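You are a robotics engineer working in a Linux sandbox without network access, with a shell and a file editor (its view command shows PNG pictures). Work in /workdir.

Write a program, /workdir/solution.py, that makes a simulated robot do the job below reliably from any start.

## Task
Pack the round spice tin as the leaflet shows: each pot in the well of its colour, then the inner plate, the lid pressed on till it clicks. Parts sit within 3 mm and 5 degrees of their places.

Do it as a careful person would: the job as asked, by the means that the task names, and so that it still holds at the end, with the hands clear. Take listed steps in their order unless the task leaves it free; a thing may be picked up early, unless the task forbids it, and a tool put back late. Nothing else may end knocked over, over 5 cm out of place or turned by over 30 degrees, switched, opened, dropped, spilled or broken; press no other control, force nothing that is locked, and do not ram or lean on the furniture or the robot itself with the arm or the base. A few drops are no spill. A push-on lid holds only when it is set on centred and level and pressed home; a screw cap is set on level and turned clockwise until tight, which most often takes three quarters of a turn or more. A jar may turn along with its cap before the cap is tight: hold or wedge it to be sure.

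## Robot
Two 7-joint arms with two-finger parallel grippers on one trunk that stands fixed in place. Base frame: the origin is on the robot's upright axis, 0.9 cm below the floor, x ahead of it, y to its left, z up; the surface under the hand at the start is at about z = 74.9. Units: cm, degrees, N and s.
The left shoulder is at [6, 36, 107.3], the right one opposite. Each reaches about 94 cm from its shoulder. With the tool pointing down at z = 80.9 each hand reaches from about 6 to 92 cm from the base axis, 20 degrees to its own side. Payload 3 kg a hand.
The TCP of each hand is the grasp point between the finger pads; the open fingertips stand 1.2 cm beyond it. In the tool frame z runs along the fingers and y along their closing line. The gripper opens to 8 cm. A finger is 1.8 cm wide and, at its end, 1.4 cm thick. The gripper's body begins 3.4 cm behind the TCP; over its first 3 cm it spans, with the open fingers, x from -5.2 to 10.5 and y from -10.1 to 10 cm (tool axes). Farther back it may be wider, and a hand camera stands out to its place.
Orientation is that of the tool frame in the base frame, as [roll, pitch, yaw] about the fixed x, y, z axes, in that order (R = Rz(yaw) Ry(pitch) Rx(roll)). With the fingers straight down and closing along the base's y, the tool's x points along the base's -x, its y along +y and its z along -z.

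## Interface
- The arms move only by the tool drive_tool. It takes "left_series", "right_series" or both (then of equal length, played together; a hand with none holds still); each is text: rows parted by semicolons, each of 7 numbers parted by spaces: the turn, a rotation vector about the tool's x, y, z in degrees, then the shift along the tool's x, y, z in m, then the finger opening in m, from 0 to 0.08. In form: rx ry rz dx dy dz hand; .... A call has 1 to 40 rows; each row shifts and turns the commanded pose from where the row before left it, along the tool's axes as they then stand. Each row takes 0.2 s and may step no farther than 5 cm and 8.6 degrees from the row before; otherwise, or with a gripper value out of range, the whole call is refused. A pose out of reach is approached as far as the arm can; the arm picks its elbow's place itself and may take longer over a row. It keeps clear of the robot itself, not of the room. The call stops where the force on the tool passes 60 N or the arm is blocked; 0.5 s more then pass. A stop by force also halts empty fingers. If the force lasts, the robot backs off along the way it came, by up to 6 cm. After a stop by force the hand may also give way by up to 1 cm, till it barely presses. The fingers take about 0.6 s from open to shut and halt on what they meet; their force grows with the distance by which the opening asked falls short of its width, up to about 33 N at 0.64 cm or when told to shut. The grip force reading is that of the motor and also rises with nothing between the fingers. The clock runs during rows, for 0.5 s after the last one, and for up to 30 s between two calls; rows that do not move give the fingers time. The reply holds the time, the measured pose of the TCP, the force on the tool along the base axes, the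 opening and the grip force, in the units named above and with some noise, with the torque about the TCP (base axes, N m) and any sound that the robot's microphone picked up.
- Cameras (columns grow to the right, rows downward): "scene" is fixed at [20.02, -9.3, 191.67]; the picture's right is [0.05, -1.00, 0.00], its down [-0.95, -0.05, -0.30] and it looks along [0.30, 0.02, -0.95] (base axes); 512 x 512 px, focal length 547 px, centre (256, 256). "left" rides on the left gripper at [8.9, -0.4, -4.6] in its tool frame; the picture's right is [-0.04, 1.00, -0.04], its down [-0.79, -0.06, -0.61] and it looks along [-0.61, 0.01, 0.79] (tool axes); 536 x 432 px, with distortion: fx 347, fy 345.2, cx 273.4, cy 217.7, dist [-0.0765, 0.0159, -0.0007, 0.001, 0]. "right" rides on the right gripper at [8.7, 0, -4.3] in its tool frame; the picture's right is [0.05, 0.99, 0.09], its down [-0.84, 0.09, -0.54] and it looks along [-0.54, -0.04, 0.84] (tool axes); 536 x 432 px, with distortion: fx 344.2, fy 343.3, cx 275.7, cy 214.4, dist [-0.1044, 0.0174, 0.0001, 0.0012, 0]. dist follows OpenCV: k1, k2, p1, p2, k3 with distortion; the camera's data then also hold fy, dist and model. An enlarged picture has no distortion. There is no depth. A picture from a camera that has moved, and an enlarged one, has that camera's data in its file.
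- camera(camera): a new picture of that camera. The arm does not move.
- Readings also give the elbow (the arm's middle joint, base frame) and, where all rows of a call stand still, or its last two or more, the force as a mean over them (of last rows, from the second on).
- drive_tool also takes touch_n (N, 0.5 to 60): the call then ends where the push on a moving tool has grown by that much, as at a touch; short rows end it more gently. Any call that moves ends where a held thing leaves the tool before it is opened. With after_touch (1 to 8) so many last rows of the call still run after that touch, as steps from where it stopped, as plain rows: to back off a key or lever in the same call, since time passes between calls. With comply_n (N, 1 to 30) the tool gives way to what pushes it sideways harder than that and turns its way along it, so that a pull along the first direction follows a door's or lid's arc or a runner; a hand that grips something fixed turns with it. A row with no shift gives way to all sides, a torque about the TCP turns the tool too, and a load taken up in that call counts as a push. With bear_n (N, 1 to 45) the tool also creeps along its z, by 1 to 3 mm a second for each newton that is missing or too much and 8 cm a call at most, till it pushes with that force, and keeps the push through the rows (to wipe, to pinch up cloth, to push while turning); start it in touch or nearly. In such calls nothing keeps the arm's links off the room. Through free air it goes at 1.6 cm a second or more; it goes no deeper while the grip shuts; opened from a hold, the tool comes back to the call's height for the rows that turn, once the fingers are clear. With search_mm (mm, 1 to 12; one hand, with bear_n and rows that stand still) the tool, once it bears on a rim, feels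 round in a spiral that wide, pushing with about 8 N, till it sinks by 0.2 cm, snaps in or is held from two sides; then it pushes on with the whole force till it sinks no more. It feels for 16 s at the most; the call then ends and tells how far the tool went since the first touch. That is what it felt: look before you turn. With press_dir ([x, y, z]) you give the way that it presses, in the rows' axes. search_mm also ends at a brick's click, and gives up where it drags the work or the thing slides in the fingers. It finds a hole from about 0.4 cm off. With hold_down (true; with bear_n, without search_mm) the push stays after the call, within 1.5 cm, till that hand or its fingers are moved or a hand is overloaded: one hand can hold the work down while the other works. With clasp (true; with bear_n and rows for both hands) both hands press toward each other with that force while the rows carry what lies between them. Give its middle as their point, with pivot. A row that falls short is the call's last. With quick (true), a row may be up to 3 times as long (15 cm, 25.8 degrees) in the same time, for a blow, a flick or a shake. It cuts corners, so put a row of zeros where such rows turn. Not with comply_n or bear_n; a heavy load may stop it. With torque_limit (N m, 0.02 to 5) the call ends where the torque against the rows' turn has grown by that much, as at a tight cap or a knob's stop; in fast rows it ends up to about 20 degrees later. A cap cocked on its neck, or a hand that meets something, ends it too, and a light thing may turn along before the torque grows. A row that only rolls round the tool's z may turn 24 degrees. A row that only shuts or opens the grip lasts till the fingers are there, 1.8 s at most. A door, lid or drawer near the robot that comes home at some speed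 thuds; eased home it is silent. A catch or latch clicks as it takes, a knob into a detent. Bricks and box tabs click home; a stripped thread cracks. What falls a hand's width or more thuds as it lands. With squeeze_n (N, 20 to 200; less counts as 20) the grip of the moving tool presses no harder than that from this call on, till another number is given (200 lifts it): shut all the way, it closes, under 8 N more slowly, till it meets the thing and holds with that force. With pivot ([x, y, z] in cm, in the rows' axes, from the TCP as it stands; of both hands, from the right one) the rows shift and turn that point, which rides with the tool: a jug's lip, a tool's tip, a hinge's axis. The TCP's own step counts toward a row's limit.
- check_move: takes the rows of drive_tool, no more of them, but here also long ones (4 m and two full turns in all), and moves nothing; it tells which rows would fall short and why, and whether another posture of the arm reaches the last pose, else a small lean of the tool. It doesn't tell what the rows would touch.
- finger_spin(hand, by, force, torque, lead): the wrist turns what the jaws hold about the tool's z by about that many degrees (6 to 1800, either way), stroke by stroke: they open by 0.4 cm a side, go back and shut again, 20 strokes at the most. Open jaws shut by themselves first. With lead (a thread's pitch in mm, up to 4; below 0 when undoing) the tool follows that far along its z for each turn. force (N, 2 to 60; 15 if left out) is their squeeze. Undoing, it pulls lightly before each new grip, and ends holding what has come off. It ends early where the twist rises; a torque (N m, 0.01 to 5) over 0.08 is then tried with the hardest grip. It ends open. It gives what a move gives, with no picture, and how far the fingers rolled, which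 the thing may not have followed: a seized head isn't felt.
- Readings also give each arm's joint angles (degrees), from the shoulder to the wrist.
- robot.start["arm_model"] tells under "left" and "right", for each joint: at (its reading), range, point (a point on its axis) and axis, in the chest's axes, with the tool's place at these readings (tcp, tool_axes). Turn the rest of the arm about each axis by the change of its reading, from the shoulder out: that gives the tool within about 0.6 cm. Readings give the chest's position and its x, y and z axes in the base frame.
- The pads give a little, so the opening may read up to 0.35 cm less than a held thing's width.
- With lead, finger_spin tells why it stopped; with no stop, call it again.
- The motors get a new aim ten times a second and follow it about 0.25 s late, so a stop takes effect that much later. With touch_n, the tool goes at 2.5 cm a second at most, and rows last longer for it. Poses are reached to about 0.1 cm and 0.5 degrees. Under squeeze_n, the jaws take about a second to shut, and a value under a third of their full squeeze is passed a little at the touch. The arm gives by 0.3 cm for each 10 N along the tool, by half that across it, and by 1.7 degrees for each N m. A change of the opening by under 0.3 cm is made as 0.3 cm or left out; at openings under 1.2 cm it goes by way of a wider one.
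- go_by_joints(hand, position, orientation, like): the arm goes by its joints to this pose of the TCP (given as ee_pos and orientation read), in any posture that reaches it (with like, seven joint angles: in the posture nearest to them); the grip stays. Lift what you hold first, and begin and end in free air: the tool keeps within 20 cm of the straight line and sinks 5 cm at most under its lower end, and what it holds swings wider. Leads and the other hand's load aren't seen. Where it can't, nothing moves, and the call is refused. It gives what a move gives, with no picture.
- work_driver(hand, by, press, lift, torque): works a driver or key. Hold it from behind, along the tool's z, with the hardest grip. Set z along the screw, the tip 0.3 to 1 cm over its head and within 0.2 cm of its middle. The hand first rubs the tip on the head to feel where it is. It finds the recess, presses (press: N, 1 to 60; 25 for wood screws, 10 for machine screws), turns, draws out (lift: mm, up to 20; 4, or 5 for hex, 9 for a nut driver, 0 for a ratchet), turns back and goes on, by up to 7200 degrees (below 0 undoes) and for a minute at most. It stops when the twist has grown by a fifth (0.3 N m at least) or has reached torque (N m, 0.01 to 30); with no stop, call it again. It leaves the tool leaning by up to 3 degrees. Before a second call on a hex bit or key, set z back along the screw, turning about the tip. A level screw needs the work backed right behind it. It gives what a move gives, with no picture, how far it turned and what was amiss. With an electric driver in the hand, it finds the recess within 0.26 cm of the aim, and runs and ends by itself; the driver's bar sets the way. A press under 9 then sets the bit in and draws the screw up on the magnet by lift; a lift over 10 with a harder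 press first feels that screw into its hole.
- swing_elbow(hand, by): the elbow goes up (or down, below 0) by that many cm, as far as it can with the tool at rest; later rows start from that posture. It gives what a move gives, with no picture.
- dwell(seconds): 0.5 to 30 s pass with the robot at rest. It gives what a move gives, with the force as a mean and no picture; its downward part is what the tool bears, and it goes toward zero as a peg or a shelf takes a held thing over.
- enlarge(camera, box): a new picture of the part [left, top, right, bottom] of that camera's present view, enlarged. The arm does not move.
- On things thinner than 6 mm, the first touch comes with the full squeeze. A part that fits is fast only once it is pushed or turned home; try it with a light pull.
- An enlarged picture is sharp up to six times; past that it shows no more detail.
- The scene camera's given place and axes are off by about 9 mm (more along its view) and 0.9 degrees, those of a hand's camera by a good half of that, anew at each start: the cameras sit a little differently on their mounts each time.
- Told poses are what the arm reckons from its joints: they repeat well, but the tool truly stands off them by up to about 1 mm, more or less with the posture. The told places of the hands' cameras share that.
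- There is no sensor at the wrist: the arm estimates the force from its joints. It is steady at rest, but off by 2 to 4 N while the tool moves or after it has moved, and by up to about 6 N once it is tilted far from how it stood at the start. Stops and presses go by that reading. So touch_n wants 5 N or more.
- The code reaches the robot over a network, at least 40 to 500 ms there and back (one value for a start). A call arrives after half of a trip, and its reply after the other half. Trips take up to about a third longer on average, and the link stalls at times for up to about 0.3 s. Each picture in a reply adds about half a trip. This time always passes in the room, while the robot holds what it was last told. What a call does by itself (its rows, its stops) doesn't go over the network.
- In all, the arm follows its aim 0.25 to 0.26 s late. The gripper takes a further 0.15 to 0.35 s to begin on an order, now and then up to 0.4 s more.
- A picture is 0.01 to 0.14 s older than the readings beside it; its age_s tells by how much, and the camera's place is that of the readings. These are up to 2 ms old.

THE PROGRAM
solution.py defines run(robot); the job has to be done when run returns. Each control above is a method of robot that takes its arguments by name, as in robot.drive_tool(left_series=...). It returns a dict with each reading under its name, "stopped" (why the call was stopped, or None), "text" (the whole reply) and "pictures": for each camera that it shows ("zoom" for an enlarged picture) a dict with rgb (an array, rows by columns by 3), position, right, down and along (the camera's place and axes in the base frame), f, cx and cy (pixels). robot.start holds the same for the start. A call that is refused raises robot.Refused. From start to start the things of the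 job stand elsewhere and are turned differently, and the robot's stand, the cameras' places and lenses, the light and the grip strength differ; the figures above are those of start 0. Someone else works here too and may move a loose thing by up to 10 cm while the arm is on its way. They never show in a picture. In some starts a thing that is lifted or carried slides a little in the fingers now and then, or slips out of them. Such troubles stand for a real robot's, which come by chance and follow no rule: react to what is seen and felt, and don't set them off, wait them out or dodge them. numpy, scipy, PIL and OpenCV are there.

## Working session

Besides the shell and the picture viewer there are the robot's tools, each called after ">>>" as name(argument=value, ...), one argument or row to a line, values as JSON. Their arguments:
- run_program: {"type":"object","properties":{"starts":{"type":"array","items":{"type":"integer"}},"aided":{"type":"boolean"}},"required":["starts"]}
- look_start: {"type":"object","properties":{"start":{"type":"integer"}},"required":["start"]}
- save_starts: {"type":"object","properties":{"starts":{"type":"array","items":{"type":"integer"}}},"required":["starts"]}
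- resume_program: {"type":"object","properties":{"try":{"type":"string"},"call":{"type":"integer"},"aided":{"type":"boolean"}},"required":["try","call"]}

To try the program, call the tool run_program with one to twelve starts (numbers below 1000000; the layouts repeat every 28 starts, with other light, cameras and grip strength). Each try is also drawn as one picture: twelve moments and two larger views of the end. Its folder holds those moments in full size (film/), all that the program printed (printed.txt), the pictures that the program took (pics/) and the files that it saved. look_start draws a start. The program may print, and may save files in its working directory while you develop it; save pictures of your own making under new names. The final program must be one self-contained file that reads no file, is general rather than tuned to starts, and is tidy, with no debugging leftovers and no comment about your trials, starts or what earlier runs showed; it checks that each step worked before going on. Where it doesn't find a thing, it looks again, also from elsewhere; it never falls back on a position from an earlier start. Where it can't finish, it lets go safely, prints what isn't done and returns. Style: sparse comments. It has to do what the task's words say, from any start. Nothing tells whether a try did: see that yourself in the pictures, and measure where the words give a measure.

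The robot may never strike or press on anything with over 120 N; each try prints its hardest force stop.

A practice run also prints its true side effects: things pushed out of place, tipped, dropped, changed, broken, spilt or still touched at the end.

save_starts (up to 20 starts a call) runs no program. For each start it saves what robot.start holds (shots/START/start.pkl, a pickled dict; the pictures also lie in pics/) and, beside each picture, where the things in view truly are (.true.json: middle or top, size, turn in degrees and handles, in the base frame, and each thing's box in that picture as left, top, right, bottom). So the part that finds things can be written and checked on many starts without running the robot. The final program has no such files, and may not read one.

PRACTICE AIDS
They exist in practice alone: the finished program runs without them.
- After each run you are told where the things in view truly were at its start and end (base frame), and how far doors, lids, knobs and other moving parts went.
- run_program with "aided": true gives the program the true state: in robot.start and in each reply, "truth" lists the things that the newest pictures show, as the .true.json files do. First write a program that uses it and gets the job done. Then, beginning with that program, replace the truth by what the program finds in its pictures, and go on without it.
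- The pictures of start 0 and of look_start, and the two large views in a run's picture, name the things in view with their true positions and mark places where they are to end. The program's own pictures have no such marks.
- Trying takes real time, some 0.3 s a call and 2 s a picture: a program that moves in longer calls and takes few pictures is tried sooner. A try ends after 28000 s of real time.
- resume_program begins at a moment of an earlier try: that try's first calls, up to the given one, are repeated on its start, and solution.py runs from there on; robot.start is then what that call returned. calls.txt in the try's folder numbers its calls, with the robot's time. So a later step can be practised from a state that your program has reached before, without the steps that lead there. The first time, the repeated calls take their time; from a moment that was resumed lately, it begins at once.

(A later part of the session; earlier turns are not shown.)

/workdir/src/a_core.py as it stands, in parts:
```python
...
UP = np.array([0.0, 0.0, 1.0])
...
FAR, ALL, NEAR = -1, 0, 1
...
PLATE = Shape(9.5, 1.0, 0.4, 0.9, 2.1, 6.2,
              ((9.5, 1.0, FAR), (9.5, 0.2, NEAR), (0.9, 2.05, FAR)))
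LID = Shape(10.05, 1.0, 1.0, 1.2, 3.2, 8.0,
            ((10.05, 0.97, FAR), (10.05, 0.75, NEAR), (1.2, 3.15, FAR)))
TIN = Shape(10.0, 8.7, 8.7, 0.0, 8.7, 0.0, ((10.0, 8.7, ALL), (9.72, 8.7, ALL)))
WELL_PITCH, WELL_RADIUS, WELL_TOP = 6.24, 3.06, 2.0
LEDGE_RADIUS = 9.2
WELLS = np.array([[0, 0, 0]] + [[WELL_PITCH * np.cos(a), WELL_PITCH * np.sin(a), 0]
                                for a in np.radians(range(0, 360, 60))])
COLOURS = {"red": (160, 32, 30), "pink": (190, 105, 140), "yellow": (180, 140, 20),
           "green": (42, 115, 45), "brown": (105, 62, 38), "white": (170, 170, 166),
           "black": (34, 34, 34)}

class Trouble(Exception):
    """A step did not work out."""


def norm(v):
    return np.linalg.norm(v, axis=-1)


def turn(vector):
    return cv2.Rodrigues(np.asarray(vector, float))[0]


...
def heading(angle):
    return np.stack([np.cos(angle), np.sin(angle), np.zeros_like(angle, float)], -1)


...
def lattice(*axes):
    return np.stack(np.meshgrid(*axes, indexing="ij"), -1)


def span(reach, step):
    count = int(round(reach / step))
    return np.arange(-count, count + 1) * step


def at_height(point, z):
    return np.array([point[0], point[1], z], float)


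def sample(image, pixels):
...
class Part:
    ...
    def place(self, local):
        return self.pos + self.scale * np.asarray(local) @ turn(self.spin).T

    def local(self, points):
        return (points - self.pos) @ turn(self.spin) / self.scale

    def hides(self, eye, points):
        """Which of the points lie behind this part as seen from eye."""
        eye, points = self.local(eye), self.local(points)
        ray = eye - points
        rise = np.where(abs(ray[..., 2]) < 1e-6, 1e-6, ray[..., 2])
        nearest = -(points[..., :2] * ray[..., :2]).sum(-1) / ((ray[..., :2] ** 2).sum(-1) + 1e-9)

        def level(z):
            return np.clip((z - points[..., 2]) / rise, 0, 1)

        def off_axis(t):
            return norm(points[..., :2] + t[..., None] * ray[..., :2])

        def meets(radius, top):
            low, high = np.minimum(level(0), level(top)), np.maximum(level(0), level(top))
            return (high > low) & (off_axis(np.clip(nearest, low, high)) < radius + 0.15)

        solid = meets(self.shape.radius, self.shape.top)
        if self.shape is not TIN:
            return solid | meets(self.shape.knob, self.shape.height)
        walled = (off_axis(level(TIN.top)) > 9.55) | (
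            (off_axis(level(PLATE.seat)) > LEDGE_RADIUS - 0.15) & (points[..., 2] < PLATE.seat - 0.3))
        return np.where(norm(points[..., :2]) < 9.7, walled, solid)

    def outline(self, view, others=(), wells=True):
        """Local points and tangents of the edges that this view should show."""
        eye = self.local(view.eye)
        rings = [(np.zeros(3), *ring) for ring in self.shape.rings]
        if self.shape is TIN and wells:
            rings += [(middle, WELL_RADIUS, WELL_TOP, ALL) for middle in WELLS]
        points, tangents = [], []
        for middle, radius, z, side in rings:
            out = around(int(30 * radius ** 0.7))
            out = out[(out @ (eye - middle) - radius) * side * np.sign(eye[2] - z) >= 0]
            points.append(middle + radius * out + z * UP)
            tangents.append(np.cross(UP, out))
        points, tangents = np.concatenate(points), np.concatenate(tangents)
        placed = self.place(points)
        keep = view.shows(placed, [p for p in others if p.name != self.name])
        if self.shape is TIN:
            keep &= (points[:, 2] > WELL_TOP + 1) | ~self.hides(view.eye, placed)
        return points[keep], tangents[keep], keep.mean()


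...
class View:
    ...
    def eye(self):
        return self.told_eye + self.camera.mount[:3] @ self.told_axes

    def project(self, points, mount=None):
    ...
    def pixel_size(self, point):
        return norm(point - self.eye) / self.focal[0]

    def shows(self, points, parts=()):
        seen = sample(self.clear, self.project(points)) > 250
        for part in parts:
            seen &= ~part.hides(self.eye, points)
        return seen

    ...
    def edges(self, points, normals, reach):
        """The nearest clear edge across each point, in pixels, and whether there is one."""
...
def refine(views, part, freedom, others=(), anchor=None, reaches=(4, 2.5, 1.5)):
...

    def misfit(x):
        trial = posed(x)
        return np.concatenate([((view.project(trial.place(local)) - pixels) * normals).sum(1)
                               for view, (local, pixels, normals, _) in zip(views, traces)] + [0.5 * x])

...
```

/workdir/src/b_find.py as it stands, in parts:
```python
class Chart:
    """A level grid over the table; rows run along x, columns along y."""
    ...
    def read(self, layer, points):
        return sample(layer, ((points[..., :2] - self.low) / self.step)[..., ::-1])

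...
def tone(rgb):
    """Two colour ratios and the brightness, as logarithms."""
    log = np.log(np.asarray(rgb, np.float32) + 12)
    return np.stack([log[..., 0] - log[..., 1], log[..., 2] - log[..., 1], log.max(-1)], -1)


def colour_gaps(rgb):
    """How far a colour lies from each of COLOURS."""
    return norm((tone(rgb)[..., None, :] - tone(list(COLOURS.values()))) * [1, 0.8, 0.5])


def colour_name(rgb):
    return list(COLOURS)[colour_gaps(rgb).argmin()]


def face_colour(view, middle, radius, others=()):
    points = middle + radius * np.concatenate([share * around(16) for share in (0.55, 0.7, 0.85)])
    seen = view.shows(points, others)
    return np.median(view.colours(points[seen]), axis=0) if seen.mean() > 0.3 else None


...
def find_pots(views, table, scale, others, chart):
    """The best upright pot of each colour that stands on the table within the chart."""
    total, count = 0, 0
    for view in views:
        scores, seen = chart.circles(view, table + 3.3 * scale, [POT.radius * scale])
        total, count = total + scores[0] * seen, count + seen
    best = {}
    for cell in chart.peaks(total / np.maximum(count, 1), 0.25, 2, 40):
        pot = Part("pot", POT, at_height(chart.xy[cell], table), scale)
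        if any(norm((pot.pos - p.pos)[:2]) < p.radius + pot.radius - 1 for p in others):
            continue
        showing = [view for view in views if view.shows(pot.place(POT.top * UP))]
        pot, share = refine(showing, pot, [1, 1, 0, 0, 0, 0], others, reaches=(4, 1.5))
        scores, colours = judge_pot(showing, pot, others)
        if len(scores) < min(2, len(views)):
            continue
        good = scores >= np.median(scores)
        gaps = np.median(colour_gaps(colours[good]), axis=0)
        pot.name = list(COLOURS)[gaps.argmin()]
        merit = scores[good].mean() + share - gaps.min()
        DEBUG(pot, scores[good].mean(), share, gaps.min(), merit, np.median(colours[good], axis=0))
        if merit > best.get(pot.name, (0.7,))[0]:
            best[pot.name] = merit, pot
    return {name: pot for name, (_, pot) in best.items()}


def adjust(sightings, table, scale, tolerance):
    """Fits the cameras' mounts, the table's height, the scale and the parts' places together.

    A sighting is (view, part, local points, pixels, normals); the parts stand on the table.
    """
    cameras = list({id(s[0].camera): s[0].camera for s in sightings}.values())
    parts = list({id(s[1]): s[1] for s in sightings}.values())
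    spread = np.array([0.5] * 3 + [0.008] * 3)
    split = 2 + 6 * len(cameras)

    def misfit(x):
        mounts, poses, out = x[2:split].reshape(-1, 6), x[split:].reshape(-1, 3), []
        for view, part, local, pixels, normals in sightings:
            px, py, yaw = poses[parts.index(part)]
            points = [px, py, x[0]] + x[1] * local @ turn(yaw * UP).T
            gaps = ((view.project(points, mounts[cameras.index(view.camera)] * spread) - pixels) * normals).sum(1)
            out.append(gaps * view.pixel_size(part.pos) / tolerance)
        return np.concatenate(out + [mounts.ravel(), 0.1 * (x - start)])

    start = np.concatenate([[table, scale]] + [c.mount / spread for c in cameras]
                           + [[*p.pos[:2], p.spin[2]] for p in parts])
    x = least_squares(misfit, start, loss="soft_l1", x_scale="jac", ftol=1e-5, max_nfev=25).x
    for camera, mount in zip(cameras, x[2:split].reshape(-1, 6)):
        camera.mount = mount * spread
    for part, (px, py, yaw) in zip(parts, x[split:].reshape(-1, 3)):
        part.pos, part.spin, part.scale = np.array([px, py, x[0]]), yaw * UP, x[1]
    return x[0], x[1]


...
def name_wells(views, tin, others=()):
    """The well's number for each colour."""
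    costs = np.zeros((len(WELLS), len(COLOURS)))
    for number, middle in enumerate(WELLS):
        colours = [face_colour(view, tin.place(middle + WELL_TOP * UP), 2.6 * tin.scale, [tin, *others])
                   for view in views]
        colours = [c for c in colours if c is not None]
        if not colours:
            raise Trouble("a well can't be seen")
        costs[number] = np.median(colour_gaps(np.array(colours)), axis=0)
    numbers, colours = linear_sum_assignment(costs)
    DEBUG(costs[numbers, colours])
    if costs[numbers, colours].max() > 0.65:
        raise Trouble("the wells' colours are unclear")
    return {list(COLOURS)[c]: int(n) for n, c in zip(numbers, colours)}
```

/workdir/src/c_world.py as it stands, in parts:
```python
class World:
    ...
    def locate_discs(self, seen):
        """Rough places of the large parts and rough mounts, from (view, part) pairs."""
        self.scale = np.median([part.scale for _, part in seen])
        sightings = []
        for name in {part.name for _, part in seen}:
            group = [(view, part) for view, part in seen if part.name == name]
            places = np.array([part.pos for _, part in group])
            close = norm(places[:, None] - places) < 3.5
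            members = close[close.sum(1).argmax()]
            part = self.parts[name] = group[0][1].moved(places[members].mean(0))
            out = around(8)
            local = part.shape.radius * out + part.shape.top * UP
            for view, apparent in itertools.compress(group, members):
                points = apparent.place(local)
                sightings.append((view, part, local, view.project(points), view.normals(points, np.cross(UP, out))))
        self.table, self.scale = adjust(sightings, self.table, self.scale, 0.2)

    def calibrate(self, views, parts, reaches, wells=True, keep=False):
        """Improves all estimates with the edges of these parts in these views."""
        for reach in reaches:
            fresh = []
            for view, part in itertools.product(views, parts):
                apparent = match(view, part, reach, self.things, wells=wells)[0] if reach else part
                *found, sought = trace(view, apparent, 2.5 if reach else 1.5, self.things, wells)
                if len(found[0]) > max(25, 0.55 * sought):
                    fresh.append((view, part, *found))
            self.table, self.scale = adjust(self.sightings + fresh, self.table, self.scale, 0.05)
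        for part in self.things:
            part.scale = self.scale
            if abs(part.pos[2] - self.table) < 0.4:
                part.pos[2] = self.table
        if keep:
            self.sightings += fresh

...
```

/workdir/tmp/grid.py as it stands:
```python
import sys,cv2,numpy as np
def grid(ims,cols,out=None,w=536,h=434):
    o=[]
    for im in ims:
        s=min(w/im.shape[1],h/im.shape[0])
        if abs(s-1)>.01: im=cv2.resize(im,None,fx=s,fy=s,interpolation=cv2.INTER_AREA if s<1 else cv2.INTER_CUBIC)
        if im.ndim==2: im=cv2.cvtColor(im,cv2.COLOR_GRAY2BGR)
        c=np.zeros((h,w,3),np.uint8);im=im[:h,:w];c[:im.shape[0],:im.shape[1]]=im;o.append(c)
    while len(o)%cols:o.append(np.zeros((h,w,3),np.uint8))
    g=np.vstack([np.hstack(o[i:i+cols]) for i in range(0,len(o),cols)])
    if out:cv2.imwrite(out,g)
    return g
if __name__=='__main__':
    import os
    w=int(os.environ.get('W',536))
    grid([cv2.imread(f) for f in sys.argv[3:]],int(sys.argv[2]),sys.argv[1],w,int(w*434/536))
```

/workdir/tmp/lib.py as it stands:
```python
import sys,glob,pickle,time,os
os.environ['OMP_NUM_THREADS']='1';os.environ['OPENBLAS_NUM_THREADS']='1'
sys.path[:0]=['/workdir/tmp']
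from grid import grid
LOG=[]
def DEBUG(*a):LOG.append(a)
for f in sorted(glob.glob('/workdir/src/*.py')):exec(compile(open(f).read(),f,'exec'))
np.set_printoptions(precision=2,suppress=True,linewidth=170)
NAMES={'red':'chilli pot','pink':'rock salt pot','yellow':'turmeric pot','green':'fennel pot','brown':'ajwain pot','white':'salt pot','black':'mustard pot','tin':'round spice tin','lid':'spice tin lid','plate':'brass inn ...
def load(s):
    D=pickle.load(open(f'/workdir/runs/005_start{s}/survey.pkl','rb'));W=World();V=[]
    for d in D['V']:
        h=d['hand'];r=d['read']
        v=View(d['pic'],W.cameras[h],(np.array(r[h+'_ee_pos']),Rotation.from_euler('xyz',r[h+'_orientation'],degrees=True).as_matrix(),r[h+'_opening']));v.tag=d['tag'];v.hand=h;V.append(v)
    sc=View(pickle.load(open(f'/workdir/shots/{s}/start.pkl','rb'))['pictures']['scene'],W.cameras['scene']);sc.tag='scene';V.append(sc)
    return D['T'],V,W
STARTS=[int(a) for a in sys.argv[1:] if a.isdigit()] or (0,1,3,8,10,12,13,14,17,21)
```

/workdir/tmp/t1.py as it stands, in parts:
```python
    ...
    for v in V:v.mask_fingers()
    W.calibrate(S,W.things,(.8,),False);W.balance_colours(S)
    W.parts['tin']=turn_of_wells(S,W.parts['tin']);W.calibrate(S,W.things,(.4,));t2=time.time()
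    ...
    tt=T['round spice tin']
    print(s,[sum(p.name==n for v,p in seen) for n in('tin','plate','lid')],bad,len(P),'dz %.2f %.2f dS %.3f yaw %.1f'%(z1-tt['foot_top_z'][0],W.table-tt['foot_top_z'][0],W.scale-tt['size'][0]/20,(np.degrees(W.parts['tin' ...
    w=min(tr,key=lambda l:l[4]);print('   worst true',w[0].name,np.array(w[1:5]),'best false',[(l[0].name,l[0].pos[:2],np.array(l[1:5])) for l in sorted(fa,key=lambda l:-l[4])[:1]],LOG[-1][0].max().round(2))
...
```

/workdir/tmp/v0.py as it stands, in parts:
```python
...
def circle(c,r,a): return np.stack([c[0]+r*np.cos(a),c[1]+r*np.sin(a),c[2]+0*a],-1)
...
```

```bash
cd /workdir; python3 - <<'E'
import re
p='src/b_find.py';s=open(p).read()
a=s.index('    def misfit(x):\n        mounts');b=s.index('    for camera, mount in zip(cameras')
s=s[:a]+'''    def misfit(values, view, part, local, pixels, normals):
        points = [values[8], values[9], values[0]] + values[1] * local @ turn(values[10] * UP).T
        gaps = ((view.project(points, values[2:8] * spread) - pixels) * normals).sum(1)
        return gaps * view.pixel_size(part.pos) / tolerance

    x = np.concatenate([[table, scale]] + [c.mount / spread for c in cameras]
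                       + [[*p.pos[:2], p.spin[2]] for p in parts])
    pull = np.zeros(len(x))
    pull[2:split] = 1
    for _ in range(rounds):
        normal, slope = np.diag(pull + 0.01), pull * x
        for sighting in sightings:
            used = np.r_[0, 1, 2 + 6 * cameras.index(sighting[0].camera) + np.arange(6),
                         split + 3 * parts.index(sighting[1]) + np.arange(3)]
            gaps = misfit(x[used], *sighting)
            rates = np.array([misfit(x[used] + nudge, *sighting) - gaps for nudge in 1e-4 * np.eye(11)]) / 1e-4
            weighted = rates / (1 + gaps ** 2)
            normal[np.ix_(used, used)] += weighted @ rates.T
            slope[used] += weighted @ gaps
        x -= np.linalg.solve(normal, slope)
'''+s[b:]
s=s.replace('def adjust(sightings, table, scale, tolerance):','def adjust(sightings, table, scale, tolerance, rounds=8):')
a=s.index('def colour_gaps');b=s.index('def colour_name')
s=s[:a]+'''def shade(rgb):
    """A colour's hue and saturation, with its brightness counting for little."""
    rgb = np.asarray(rgb, np.float32) + 4
    top = rgb.max(-1, keepdims=True)
    return np.concatenate([rgb / top, 0.3 * np.log(top)], -1)


def colour_gaps(rgb):
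    """How far a colour lies from each of COLOURS."""
    return norm(shade(rgb)[..., None, :] - shade(list(COLOURS.values())))


'''+s[b:]
a=s.index('    costs = np.zeros((len(WELLS)');b=s.index('    numbers, colours = linear')
s=s[:a]+'''    found = []
    for middle in WELLS:
        colours = [face_colour(view, tin.place(middle + WELL_TOP * UP), 2.6 * tin.scale, [tin, *others])
                   for view in views]
        colours = [c for c in colours if c is not None]
        if not colours:
            raise Trouble("a well can't be seen")
        found.append(np.mean(colours, axis=0))
    costs = colour_gaps(np.array(found) * np.mean(list(COLOURS.values())) / np.mean(found))
'''+s[b:]
s=s.replace('> 0.65:\n        raise','> 0.45:\n        raise').replace('+ share - gaps.min()','+ share - 2 * gaps.min()')
open(p,'w').write(s)
p='src/a_core.py';s=open(p).read()
a=s.index('COLOURS = {');b=s.index('class Trouble')
s=s[:a]+'''COLOURS = {"red": (142, 34, 30), "pink": (178, 102, 131), "yellow": (163, 129, 20),
           "green": (46, 104, 48), "brown": (88, 56, 36), "white": (172, 172, 172),
           "black": (33, 33, 33)}


'''+s[b:]
open(p,'w').write(s)
p='src/c_world.py';s=open(p).read()
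s=s.replace('''        sightings = []
        for name in {part''','''        seen = [(view, part) for view, part in seen if abs(part.scale / self.scale - 1) < 0.06]
        sightings = []
        for name in {part''').replace('self.scale, 0.2)','self.scale, 0.25, 25)').replace('self.table, self.scale, 0.05)','self.table, self.scale, 0.08 + reach / 8)')
open(p,'w').write(s)
E
cd tmp; sed -i 's/tone(c)/shade(c)/; s/(.8,),False/(1.,.5),False/' t1.py; python3 t1.py
```

```text
0 [9, 7, 6] [('tin', array([45. ,  1.2, 74. ])), ('tin', array([47. ,  0.8, 74. ]))] 7 dz -0.94 -0.19 dS -0.007 yaw 0.3 [-0.04  0.1 ] [0.1  0.26] t 4.1 1.5 1.2 1.5
   worst true brown [0.77 0.7  0.06 1.35] best false [('white', array([88.4 ,  1.62]), array([0.33, 0.39, 0.11, 0.51]))] 0.21
1 [8, 10, 5] [('lid', array([20.6, -4.8, 74. ]))] 7 dz -0.51 -0.13 dS 0.023 yaw 0.2 [-0.09  0.07] [0.35 0.41] t 4.3 1.4 1.3 1.4
   worst true pink [0.67 0.42 0.04 1.01] best false [('white', array([97.79, 12.29]), array([0.32, 0.34, 0.09, 0.47]))] 0.12
3 [10, 8, 8] [('tin', array([57.8,  3.6, 74. ]))] 6 dz -0.32 -0.35 dS -0.102 yaw -0.1 [ 0.66 -0.23] [1.14 1.11] t 4.3 1.4 1.5 1.1
   worst true brown [0.51 0.42 0.06 0.8 ] best false [('yellow', array([ 73.86, -28.04]), array([0.73, 0.3 , 0.05, 0.93]))] 0.12
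8 [9, 8, 8] [] 2 dz -1.05 -1.91 dS -0.168 yaw 3.6 [0.84 0.09] [1.67 0.85] t 4.4 1.3 1.4 0.6
   worst true black [0.32 0.32 0.13 0.39] best false [('white', array([71.42, 21.29]), array([0.46, 0.36, 0.04, 0.75]))] 0.15
10 [6, 9, 6] [] 7 dz -0.18 0.11 dS -0.005 yaw 0.5 [-0.15 -0.27] [0.24 0.34] t 4.5 1.5 1.2 1.5
   worst true brown [0.78 0.75 0.09 1.36] best false [('white', array([ 94.24, -34.46]), array([0.39, 0.31, 0.11, 0.48]))] 0.13
12 [9, 10, 7] [('tin', array([ 65. , -13.2,  74. ])), ('tin', array([ 67. , -11.6,  74. ]))] 7 dz -0.25 -0.83 dS -0.067 yaw 1.2 [ 0.46 -0.28] [0.82 0.9 ] t 4.6 1.4 1.4 1.3
   worst true brown [0.62 0.36 0.07 0.84] best false [('green', array([ 89.55, -63.6 ]), array([0.69, 0.48, 0.04, 1.1 ]))] 0.07
13 [6, 7, 10] [] 7 dz -0.76 -1.04 dS -0.079 yaw -1.0 [0.86 0.11] [1.67 1.03] t 4.6 2.0 1.8 1.3
   worst true yellow [0.65 0.26 0.03 0.85] best false [('brown', array([57.68, 56.81]), array([0.65, 0.35, 0.03, 0.94]))] 0.11Traceback (most recent call last):
  File "/workdir/tmp/t1.py", line 12, in <module>
    LOG.clear();P=find_pots(S,W.table,W.scale,W.things,Chart(.25));W.parts.update(P);t3=time.time()
                  ~~~~~~~~~^^^^^^^^^^^^^^^^^^^^^^^^^^^^^^^^^^^^^^^
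  File "/workdir/src/b_find.py", line 119, in find_pots
    scores, seen = chart.circles(view, table + 3.3 * scale, [POT.radius * scale])
                   ~~~~~~~~~~~~~^^^^^^^^^^^^^^^^^^^^^^^^^^^^^^^^^^^^^^^^^^^^^^^^^
  File "/workdir/src/b_find.py", line 34, in circles
    total = cv2.filter2D(field[..., 0], -1, ring * np.cos(angle), borderType=cv2.BORDER_CONSTANT)
cv2.error: OpenCV(4.12.0) /io/opencv/modules/imgproc/src/filter.dispatch.cpp:1528: error: (-215:Assertion failed) !_kernel.empty() in function 'filter2D'
```

```bash
cd /workdir; python3 - <<'E'
p='src/b_find.py';s=open(p).read()
s=s.replace('''    pull = np.zeros(len(x))
    pull[2:split] = 1
''','''    pull, damping = np.zeros(len(x)), np.full(len(x), 0.01)
    pull[2:split], damping[split + 2::3] = 1, 1e5
''').replace('pull + 0.01','pull + damping')
open(p,'w').write(s)
E
cd tmp; python3 t1.py
```

```text
0 [9, 7, 6] [('tin', array([45. ,  1.2, 74. ])), ('tin', array([47. ,  0.8, 74. ]))] 7 dz -0.50 -0.18 dS -0.004 yaw 0.3 [-0.06  0.08] [0.11 0.13] t 4.4 1.5 1.4 1.5
   worst true brown [0.77 0.79 0.06 1.45] best false [('white', array([88.4 ,  1.56]), array([0.33, 0.42, 0.1 , 0.54]))] 0.21
1 [8, 10, 5] [('lid', array([20.6, -4.8, 74. ]))] 7 dz -0.04 0.14 dS -0.005 yaw -0.1 [-0.04 -0.02] [0.13 0.07] t 4.3 1.4 1.3 1.5
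   worst true pink [0.79 0.72 0.05 1.42] best false [('white', array([37.59, 63.7 ]), array([0.39, 0.53, 0.17, 0.57]))] 0.13
3 [10, 8, 8] [('tin', array([57.8,  3.6, 74. ]))] 7 dz -0.38 -0.03 dS -0.003 yaw -0.3 [ 0.05 -0.05] [0.13 0.09] t 4.4 1.5 1.5 1.6
   worst true green [0.74 0.82 0.07 1.41] best false [('white', array([ 41.01, -21.29]), array([0.55, 0.26, 0.11, 0.59]))] 0.12
8 [9, 8, 8] [] 7 dz -0.91 0.08 dS -0.001 yaw 0.3 [0.03 0.11] [0.09 0.19] t 4.5 1.6 1.5 1.6
   worst true red [0.83 0.71 0.09 1.37] best false [('white', array([86.76,  0.73]), array([0.36, 0.34, 0.09, 0.51]))] 0.15
10 [6, 9, 6] [] 7 dz -0.19 0.09 dS -0.005 yaw 0.5 [-0.15 -0.25] [0.26 0.32] t 4.6 1.6 1.1 1.4
   worst true brown [0.78 0.73 0.09 1.33] best false [('white', array([ 94.19, -34.43]), array([0.39, 0.31, 0.11, 0.49]))] 0.13
12 [9, 10, 7] [('tin', array([ 65. , -13.2,  74. ])), ('tin', array([ 67. , -11.6,  74. ]))] 7 dz 0.19 -0.08 dS 0.000 yaw 0.4 [ 0.1  -0.06] [0.18 0.11] t 4.5 1.5 1.3 1.5
   worst true green [0.76 0.69 0.04 1.37] best false [('white', array([88.87,  6.97]), array([0.27, 0.43, 0.1 , 0.51]))] 0.07
13 [6, 7, 10] [] 7 dz -0.37 -0.04 dS -0.000 yaw 0.3 [0.08 0.03] [0.15 0.08] t 4.4 1.6 1.5 1.6
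   worst true red [0.82 0.75 0.06 1.45] best false [('white', array([91.33,  6.73]), array([0.32, 0.34, 0.1 , 0.46]))] 0.07
14 [9, 8, 9] [] 7 dz -0.20 -0.02 dS -0.001 yaw -0.0 [0.07 0.02] [0.13 0.09] t 4.5 1.6 1.6 1.7
   worst true yellow [0.85 0.74 0.1  1.38] best false [('white', array([ 57.46, -72.58]), array([0.6 , 0.27, 0.06, 0.76]))] 0.07
17 [8, 8, 5] [] 7 dz 0.25 0.12 dS -0.002 yaw -0.1 [0.01 0.13] [0.07 0.17] t 4.5 1.4 1.4 1.5
   worst true red [0.83 0.72 0.06 1.44] best false [('brown', array([91.6 , 11.54]), array([0.45, 0.39, 0.18, 0.48]))] 0.15
21 [11, 8, 11] [] 7 dz -0.28 -0.02 dS -0.002 yaw 0.2 [0.09 0.07] [0.18 0.17] t 4.5 1.6 1.5 1.7
   worst true brown [0.71 0.74 0.07 1.32] best false [('brown', array([110.21,  14.63]), array([0.28, 0.35, 0.11, 0.41]))] 0.08
white [171.19 169.6  167.31] [0.   0.01 0.01 0.02]
yellow [165.82 132.87  16.77] [0.   0.02 0.05 0.02]
red [140.74  35.21  27.93] [0.   0.03 0.05 0.04]
pink [179.07 103.21 128.63] [0.   0.02 0.02 0.03]
brown [85.52 53.67 32.85] [0.   0.02 0.04 0.04]
green [ 46.76 103.54  48.32] [0.03 0.   0.04 0.03]
black [33.1  32.59 33.73] [0.01 0.01 0.01 0.02]
```

```bash
cd /workdir; sed -i 's/(0.7,))\[0\]/(0.95,))[0]/' src/b_find.py; cat > tmp/t2.py <<'E'
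from lib import *
import json
R={};ims=[]
for s in STARTS:
    W,V,T=pickle.load(open(f'/workdir/tmp/w{s}.pkl','rb'));H=[v for v in V if v.tag!='scene']
    W.sightings=[];W.calibrate(H,W.things,(.3,0),keep=True)
    for v,p,loc,pix,n in W.sightings:
        g=((pix-v.project(p.place(loc)))*n).sum(1)*v.pixel_size(p.pos)
        key=np.c_[np.where((p.name=='tin')&(loc[:,2]<3),3.06,norm(loc[:,:2])),loc[:,2]].round(2)
        near=(loc[:,:2]/norm(loc[:,:2])[:,None]*(p.local(v.eye)[:2]-loc[:,:2])).sum(1)/p.local(v.eye)[2]
        for k,gg,nn in zip(key,g,near):R.setdefault((p.name if p.name not in COLOURS else 'pot',*map(float,k)),[]).append((gg,nn))
    if 'leaflet' in T:
        L=T['leaflet'];print(s,L['centre'],L['size'],L['yaw'],'dz %.2f dS %.3f'%(W.table-T['round spice tin']['foot_top_z'][0],W.scale-T['round spice tin']['size'][0]/20))
        f=heading(np.radians(L['yaw']+90.));r=np.cross(f,UP);w,d,h=L['size']
        o=at_height(L['centre'],W.table)-f*d/2;up=f*d+UP*h
        g=lattice(np.linspace(1.1,-.1,390),np.linspace(-.6,.6,500))
        for v in V:
            if v.tag=='leaf':ims.append(v.colours(o+g[...,:1]*up+g[...,1:]*r*w).clip(0,255).astype(np.uint8)[...,::-1])
for k,a in sorted(R.items()):
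    a=np.array(a);print(k,len(a),[(np.median(a[m,0]).round(3).item() if m.sum()>20 else None) for m in [(a[:,1]>lo)&(a[:,1]<hi) for lo,hi in((-2,-.5),(-.5,-.2),(-.2,0),(0,.2),(.2,.5),(.5,2))]])
grid(ims[:6],3,'/workdir/tmp/g.png',500,390)
E
cd tmp; sed -i 's/self.shape is not TIN/self.shape != TIN/; s/self.shape is TIN/self.shape == TIN/' ../src/a_core.py; python3 t2.py
```

```text
0 [92.5, -3.8, 88.1] [41.8, 19.2, 26.4] -92.0 dz -0.08 dS -0.004
1 [100.3, 18.3, 87.4] [41.7, 19.1, 26.3] -76.0 dz 0.04 dS -0.004
3 [96.2, -7.9, 86.0] [40.3, 18.5, 25.5] -92.0 dz 0.01 dS -0.003
8 [93.7, -4.8, 86.3] [40.9, 18.8, 25.8] -89.0 dz 0.01 dS -0.001
10 [103.5, -20.4, 87.7] [43.1, 19.8, 27.2] -98.0 dz 0.08 dS -0.004
12 [99.9, -10.2, 86.3] [42.1, 19.3, 26.6] -82.0 dz -0.00 dS 0.000
13 [95.0, 11.6, 87.0] [43.0, 19.7, 27.1] -90.0 dz -0.10 dS -0.001
14 [99.4, -18.0, 86.1] [41.5, 19.0, 26.2] -90.0 dz -0.02 dS -0.001
17 [96.4, -3.0, 87.3] [38.9, 17.8, 24.6] -90.0 dz 0.08 dS -0.003
21 [93.6, 3.9, 87.6] [43.9, 20.1, 27.8] -79.0 dz 0.10 dS -0.003
('lid', 1.2, 3.15) 1923 [-0.069, -0.063, -0.043, None, None, None]
('lid', 10.05, 0.75) 6930 [None, None, None, 0.033, -0.006, -0.043]
('lid', 10.05, 0.97) 9321 [0.009, 0.026, 0.037, None, None, None]
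('plate', 0.9, 2.05) 1632 [-0.053, -0.107, -0.106, None, None, None]
('plate', 9.5, 0.2) 6622 [None, None, None, -0.056, -0.005, 0.001]
('plate', 9.5, 1.0) 10607 [-0.025, -0.021, -0.012, None, None, None]
('pot', 0.75, 5.27) 6395 [0.004, -0.046, -0.034, None, None, None]
('pot', 2.66, 0.2) 18885 [None, None, None, -0.006, -0.008, -0.023]
('pot', 2.8, 2.92) 17465 [None, None, None, -0.029, -0.12, 0.005]
('pot', 2.8, 3.56) 20561 [-0.008, -0.009, -0.003, None, None, None]
('tin', 3.06, 2.0) 64389 [-0.019, -0.017, -0.014, -0.014, -0.018, -0.008]
('tin', 9.72, 8.7) 21051 [-0.009, -0.01, -0.025, -0.058, -0.079, -0.086]
('tin', 10.0, 8.7) 22881 [0.049, 0.025, 0.027, 0.047, 0.091, 0.136]
```

View /workdir/tmp/g.png

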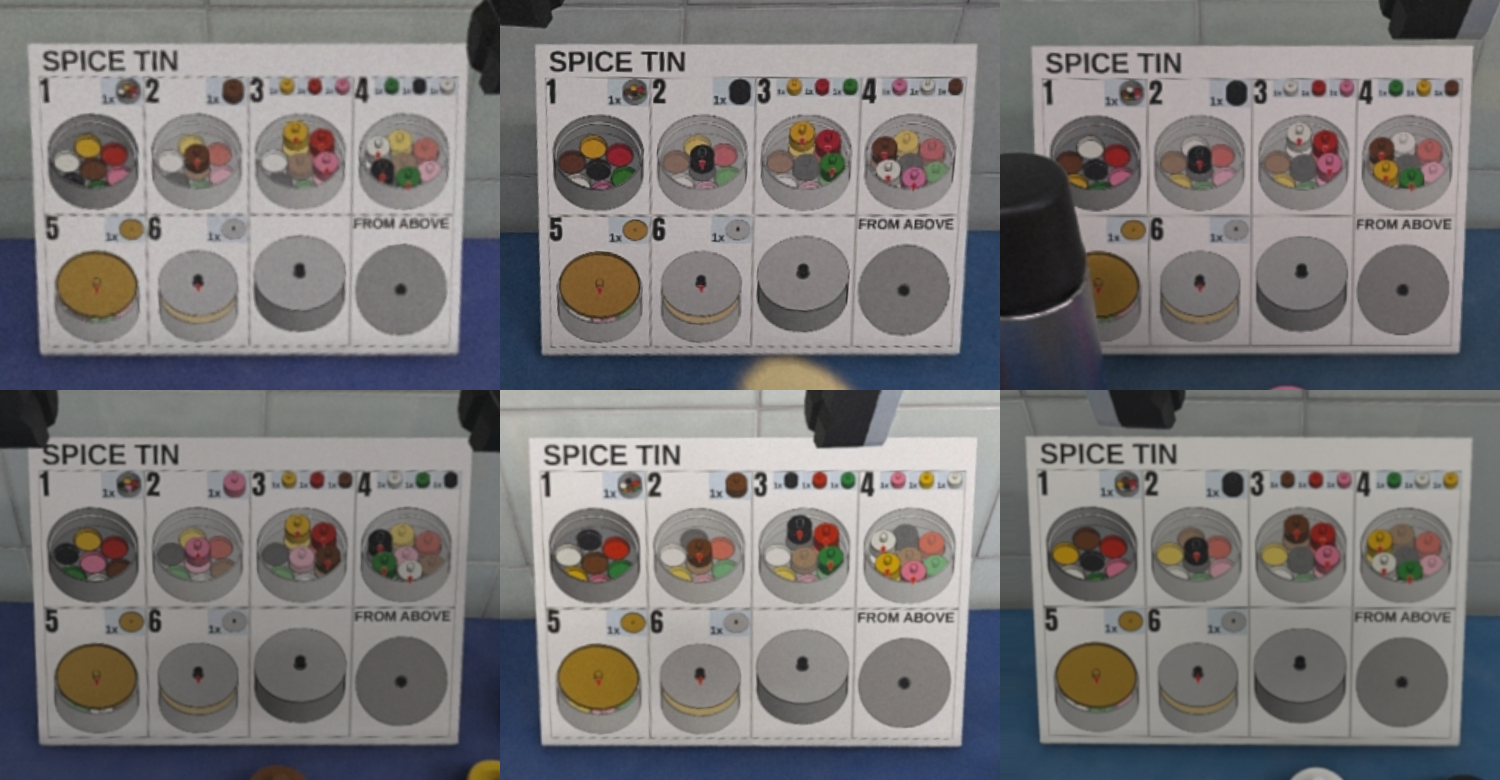

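```bash
cd /workdir; python3 - <<'E'
p='src/a_core.py';s=open(p).read()
s=s.replace('((9.5, 1.0, FAR), (9.5, 0.2, NEAR), (0.9, 2.05, FAR))','((9.48, 1.0, FAR), (9.48, 0.18, NEAR), (0.85, 2.05, FAR))')
s=s.replace('((10.05, 0.97, FAR), (10.05, 0.75, NEAR), (1.2, 3.15, FAR))','((10.07, 0.94, FAR), (10.07, 0.85, NEAR), (1.16, 3.13, FAR))')
s=s.replace('0.0, ((10.0, 8.7, ALL), (9.72, 8.7, ALL)))','0.0,\n            ((10.01, 8.7, FAR), (10.01, 8.55, NEAR), (9.73, 8.7, FAR), (9.68, 8.72, NEAR)))').replace('6.24, 3.06, 2.0','6.23, 3.05, 2.0')
open(p,'w').write(s)
E
cat > src/b_map.py <<'E'


class Leaflet:
    """A leaning card. pose: x, y of the middle of its foot, heading, width, slope."""

    ASPECT, DEPTH = 0.73, 0.46
    ICONS = [(x, 0.868) for x in (0.068, 0.128, 0.188, 0.306, 0.366, 0.426)]

    def __init__(self, pose, table):
        self.pose, self.table = np.array(pose, float), table
        x, y, angle, self.width, self.slope = pose
        self.foot, self.back = np.array([x, y, table]), heading(angle)
        self.across = np.cross(self.back, UP)
        self.rising = np.cos(self.slope) * self.back + np.sin(self.slope) * UP
        self.facing = np.cross(self.across, self.rising)

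    def place(self, spots):
        return self.foot + self.width * np.asarray(spots) @ [self.across, self.ASPECT * self.rising]

    def hides(self, eye, points):
        ray = points - eye
        hit = eye + ray * ((self.foot - eye) @ self.facing / np.minimum(ray @ self.facing, -1e-6))[..., None]
        across, up = ((hit - self.foot) @ axis for axis in (self.across, self.rising))
        return (abs(across) < self.width / 2 + 1) & (up > -1) & (up < self.ASPECT * self.width + 1)

    def heights(self, points):
        across, back = ((points - self.foot) @ axis for axis in (self.across, self.back))
        under = (abs(across) < self.width / 2 + 0.5) & (back < self.DEPTH * self.width)
        return under * np.clip(back * np.tan(self.slope), 0, self.ASPECT * self.width * np.sin(self.slope))

    def fitted(self, views, others, reaches):
        run = np.linspace(0.03, 0.97, 30)
        level = [(x - 0.5, y) for y in (0, 1) for x in run]
        spots = np.array(level + [(x, y) for x in (-0.5, 0.5) for y in run])
        best = self
        for reach in reaches:
            points, traces = best.place(spots), []
            tangents = np.repeat([best.across, best.rising], len(level), axis=0)
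            for view in views:
                normals = view.normals(points, tangents)
                pixels, found = view.edges(points, normals, reach)
                found &= view.shows(points, others)
                traces.append((view, spots[found], pixels[found], normals[found]))

            def misfit(pose):
                trial = Leaflet(pose, self.table)
                return np.concatenate([((view.project(trial.place(at)) - pixels) * normals).sum(1)
                                       for view, at, pixels, normals in traces]
                                      + [(pose - self.pose) * [1, 1, 20, 1, 40]])

            best = Leaflet(least_squares(misfit, best.pose, loss="cauchy", f_scale=reach / 4,
                                         x_scale="jac", max_nfev=20).x, self.table)
        return best

    def order(self, view, wells):
        """The pots' order: the middle one, then round the ring as the icons show."""
        patch = lattice(span(0.005, 0.0025), span(0.007, 0.0035)).reshape(-1, 2)
        icons = np.median(view.colours(self.place(np.array(self.ICONS)[:, None] + patch)), axis=1)
        middle, *ring = sorted(wells, key=wells.get)
        gaps = colour_gaps(icons * np.mean([COLOURS[name] for name in ring]) / icons.mean())
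        rounds = [(ring[k:] + ring[:k])[::way] for k in range(6) for way in (1, -1)]
        costs = [np.mean([gap[list(COLOURS).index(name)] for gap, name in zip(gaps, names)]) for names in rounds]
        DEBUG(np.sort(costs)[:2])
        return [middle] + rounds[int(np.argmin(costs))], min(costs) < 0.3


def surface_masks(view):
    """Pixels that look like the table's paint, and those that look like its worn patches."""
    rgb = cv2.GaussianBlur(view.rgb, (0, 0), 1.2) * view.camera.gain.astype(np.float32)
    tones = tone(rgb)
    red, blue, light = tones.transpose(2, 0, 1)
    bluish = (blue - red > 0.15) & (blue > -0.05)
    usual = np.median(tones[bluish], axis=0) if bluish.any() else np.zeros(3)
    paint = bluish & (np.hypot(red - usual[0], blue - usual[1]) < 0.22) & (abs(light - usual[2]) < 0.55)
    worn = (abs(red - 0.09) < 0.12) & (abs(blue + 0.36) < 0.2) & (light > usual[2] + 0.1)
    between = np.ones((9, 9), np.uint8)
    worn |= (cv2.dilate(paint.astype(np.uint8), between) & cv2.dilate(worn.astype(np.uint8), between)
             & ~paint & (light > usual[2] - 0.2)).astype(bool)
    return [(mask * view.clear).astype(np.uint8) for mask in (paint, worn)]


class Ground:
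    """Where the bare table was seen, and how tall whatever stands elsewhere may be."""

    TALLEST = 28

    def __init__(self, views, table):
        self.views, self.table, self.chart = views, table, Chart(0.5)
        self.masks = [surface_masks(view) for view in views]
        pixels = [view.project(self.chart.level(table)) for view in views]
        paint, worn = (sum(sample(masks[k], at) > 250 for masks, at in zip(self.masks, pixels)) for k in (0, 1))
        self.worn = ndimage.binary_dilation((worn >= 2) & (worn > 2 * paint), iterations=3)
        self.bare = (paint >= 1) | (self.worn & (worn >= 1))
        labels, _ = ndimage.label(ndimage.binary_opening(self.bare & (paint + worn >= 2), iterations=2))
        sizes = np.bincount(labels.ravel(), weights=paint.ravel() > 0)
        cells = np.argwhere((labels > 0) & (sizes[labels] > 800))[:, ::-1].astype(np.int32)
        self.top = cv2.fillConvexPoly(np.zeros(labels.shape, np.uint8), cv2.convexHull(cells), 1) > 0

    def find_leaflet(self, parts):
        cells = self.chart.level(self.table)
        covered = np.where(self.bare, -1.0, 1.0)
        for part in parts:
            covered[norm((cells - part.pos)[..., :2]) < part.radius + 1] = 0
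        offsets = lattice(span(30, self.chart.step), span(30, self.chart.step), [0.0])[:, :, 0]
        best = 0.0, None
        for angle, width in itertools.product(np.radians(span(30, 2)), np.arange(37, 47, 1.5)):
            back, across = offsets @ heading(angle), abs(offsets @ heading(angle + np.pi / 2)) - width / 2
            inner = (back > 0) & (back < 10) & (across < 0) & ((back < 3) | (across > -3))
            outer = (back > -3) & (back < 10) & (across < 3) & ((back < 0) | (across > 0))
            score = cv2.filter2D(covered, -1, (inner / inner.sum() - outer / outer.sum()) / 2)
            if score.max() > best[0]:
                cell = np.unravel_index(score.argmax(), score.shape)
                best = score.max(), Leaflet([*self.chart.xy[cell], angle, width, np.radians(60)], self.table)
        DEBUG(best[0], best[1].pose)
        return best[1].fitted(self.views, parts, (10, 6, 3, 2)) if best[0] > 0.55 else None

    def heights(self, chart, parts, leaflet):
        """The tops of all that isn't a part of the job: space is free where table shows through it."""
        levels = np.arange(2.0, self.TALLEST + 1, 2.0)
        voxels = np.array([chart.level(self.table + z) for z in levels])
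        free, foreign, seen = (np.zeros(voxels.shape[:-1], int) for _ in range(3))
        for view, (paint, worn) in zip(self.views, self.masks):
            pixels = view.project(voxels)
            shown = (sample(view.clear, pixels) > 250) & (voxels[..., 2] < view.eye[2] - 5)
            points, pixels = voxels[shown], pixels[shown]
            ray = points - view.eye
            behind = view.eye + ray * ((self.table - view.eye[2]) / ray[:, 2:])
            on_worn, on_top = (self.chart.read(layer.astype(np.uint8), behind) > 0 for layer in (self.worn, self.top))
            inner = sample(cv2.erode(paint | worn, np.ones((3, 3))), pixels) > 250
            table = inner & ((sample(paint, pixels) > 250) | on_worn)
            known = np.any([thing.hides(view.eye, behind) for thing in [*parts, leaflet] if thing], axis=0)
            known |= np.any([norm((behind - part.pos)[:, :2]) < part.radius for part in parts], axis=0)
            dark = view.colours(points).max(-1) < 60
            free[shown] += table
            if view.tool is not None:
                seen[shown] += 1
                foreign[shown] += ~table & (dark | (on_top & ~known))
        cells = chart.level(self.table)
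        hidden = self.chart.read((~self.bare).astype(np.uint8), cells) > 0
        standing = np.cumprod(free == 0, axis=0).astype(bool) & hidden
        floating = (free == 0) & (foreign >= 3) & (foreign >= 0.75 * seen)
        tops = ((standing | floating) * (levels[:, None, None] + 1)).max(0)
        for part in parts:
            tops[norm((cells - part.pos)[..., :2]) < part.radius + 1.5] = 0
        tops[(np.cumsum(self.chart.read(self.top.astype(np.uint8), cells), axis=0) == 0) & (cells[..., 0] < 45)] = 0
        if leaflet:
            across, back = ((cells - leaflet.foot) @ axis for axis in (leaflet.across, leaflet.back))
            near = (abs(across) < leaflet.width / 2 + 2) & (back > -2) & (back < leaflet.DEPTH * leaflet.width)
            tops[near] = 0
        tops = ndimage.grey_opening(tops, (2, 2)) * (tops > 4)
        return np.maximum(tops, leaflet.heights(cells)) if leaflet else tops
E
cat > tmp/t3.py <<'E'
from lib import *
ims=[]
for s in STARTS:
    W,V,T=pickle.load(open(f'/workdir/tmp/w{s}.pkl','rb'));S=[v for v in V if v.tag=='survey'];t0=time.time()
    G=Ground(S,W.table);L=G.find_leaflet(W.things);c=LOG[-1];t1=time.time()
    lv=[v for v in V if v.tag=='leaf'];L2=L.fitted(S+lv,W.things,(4,2));o=L2.order(lv[0],W.wells)
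    tl=T['leaflet'];ch=Chart(1.);t2=time.time();H=G.heights(ch,W.things,L2)
    print(s,round(c[0],2),L.pose*[1,1,57.3,1,57.3],(L2.pose-L.pose)*[1,1,57.3,1,57.3],tl['yaw']+90,tl['size'][0],' '.join(o[0]),LOG[-1][0],'t %.1f %.1f'%(t1-t0,time.time()-t2))
    im=cv2.resize(cv2.applyColorMap((H*8).astype(np.uint8),cv2.COLORMAP_TURBO),None,fx=3,fy=3,interpolation=0)
    for n,t in T.items():
        if n!='leaflet':cv2.circle(im,(int((t['centre'][1]+90.5)*3),int((t['centre'][0]-14.5)*3)),int(t['size'][0]*1.5),(0,255,0) if n in NAMES.values() else (255,255,255),1)
    im=im[::-1,::-1].copy()
    for n,t in T.items():
        if n not in NAMES.values() and n!='leaflet':cv2.putText(im,n[:6]+str(int(t['size'][2])),(int((90-t['centre'][1])*3)-25,int((120-t['centre'][0])*3)+28),0,.4,(255,255,255),1)
    cv2.putText(im,str(s),(5,305),0,.6,(255,255,255),1);ims.append(im)
grid(ims,3,'/workdir/tmp/g.png',540,315)
E
cd tmp; python3 t1.py >/dev/null; python3 t3.py
```

```text
0 0.95 [83.14 -3.37 -1.83 41.85 62.08] [ 0.   -0.    0.    0.   -0.23] -2.0 41.8 brown yellow white black green pink red [0.59 0.59] t 1.1 1.3
1 0.95 [91.26 16.03 14.02 41.74 62.23] [ 0.    0.01  0.03 -0.   -0.63] 14.0 41.7 black yellow brown white pink green red [0.62 0.62] t 1.0 1.3
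3 0.84 [87.32 -7.69 -1.86 40.37 62.2 ] [ 0.01 -0.    0.02 -0.   -0.22] -2.0 40.3 black white red pink green yellow brown [0.64 0.64] t 1.1 1.3
8 0.97 [84.57 -4.88  1.22 40.96 62.15] [-0.   -0.   -0.01  0.   -0.27] 1.0 40.9 pink brown red yellow black green white [0.62 0.62] t 1.0 1.3
10 0.94 [ 93.76 -19.26  -8.25  43.14  61.26] [ 0.01  0.01  0.08  0.05 -0.33] -8.0 43.1 brown black red green pink yellow white [0.58 0.58] t 1.0 1.2
12 0.96 [ 90.67 -11.54   7.56  42.21  62.08] [ 0.01 -0.01  0.04 -0.   -0.31] 8.0 42.1 black brown red pink green white yellow [0.65 0.65] t 1.1 1.3
13 0.96 [85.51 11.69 -0.41 43.13 61.62] [-0.01  0.   -0.    0.01 -0.31] 0.0 43.0 brown black red green pink yellow white [0.6 0.6] t 1.1 1.3
14 0.95 [ 90.25 -17.96   0.06  41.59  62.49] [-0.01 -0.02 -0.01  0.01 -0.81] 0.0 41.5 brown black red green pink yellow white [0.59 0.59] t 1.2 1.3
17 0.98 [87.78 -2.97  0.48 38.91 62.5 ] [ 0.01 -0.01 -0.04  0.   -0.27] 0.0 38.9 pink red white yellow black brown green [0.63 0.64] t 1.1 1.1
21 0.92 [84.03  2.07 10.93 44.1  62.24] [ 0.   -0.01 -0.04 -0.02 -0.53] 11.0 43.9 black brown red pink green white yellow [0.64 0.64] t 1.2 1.6
```

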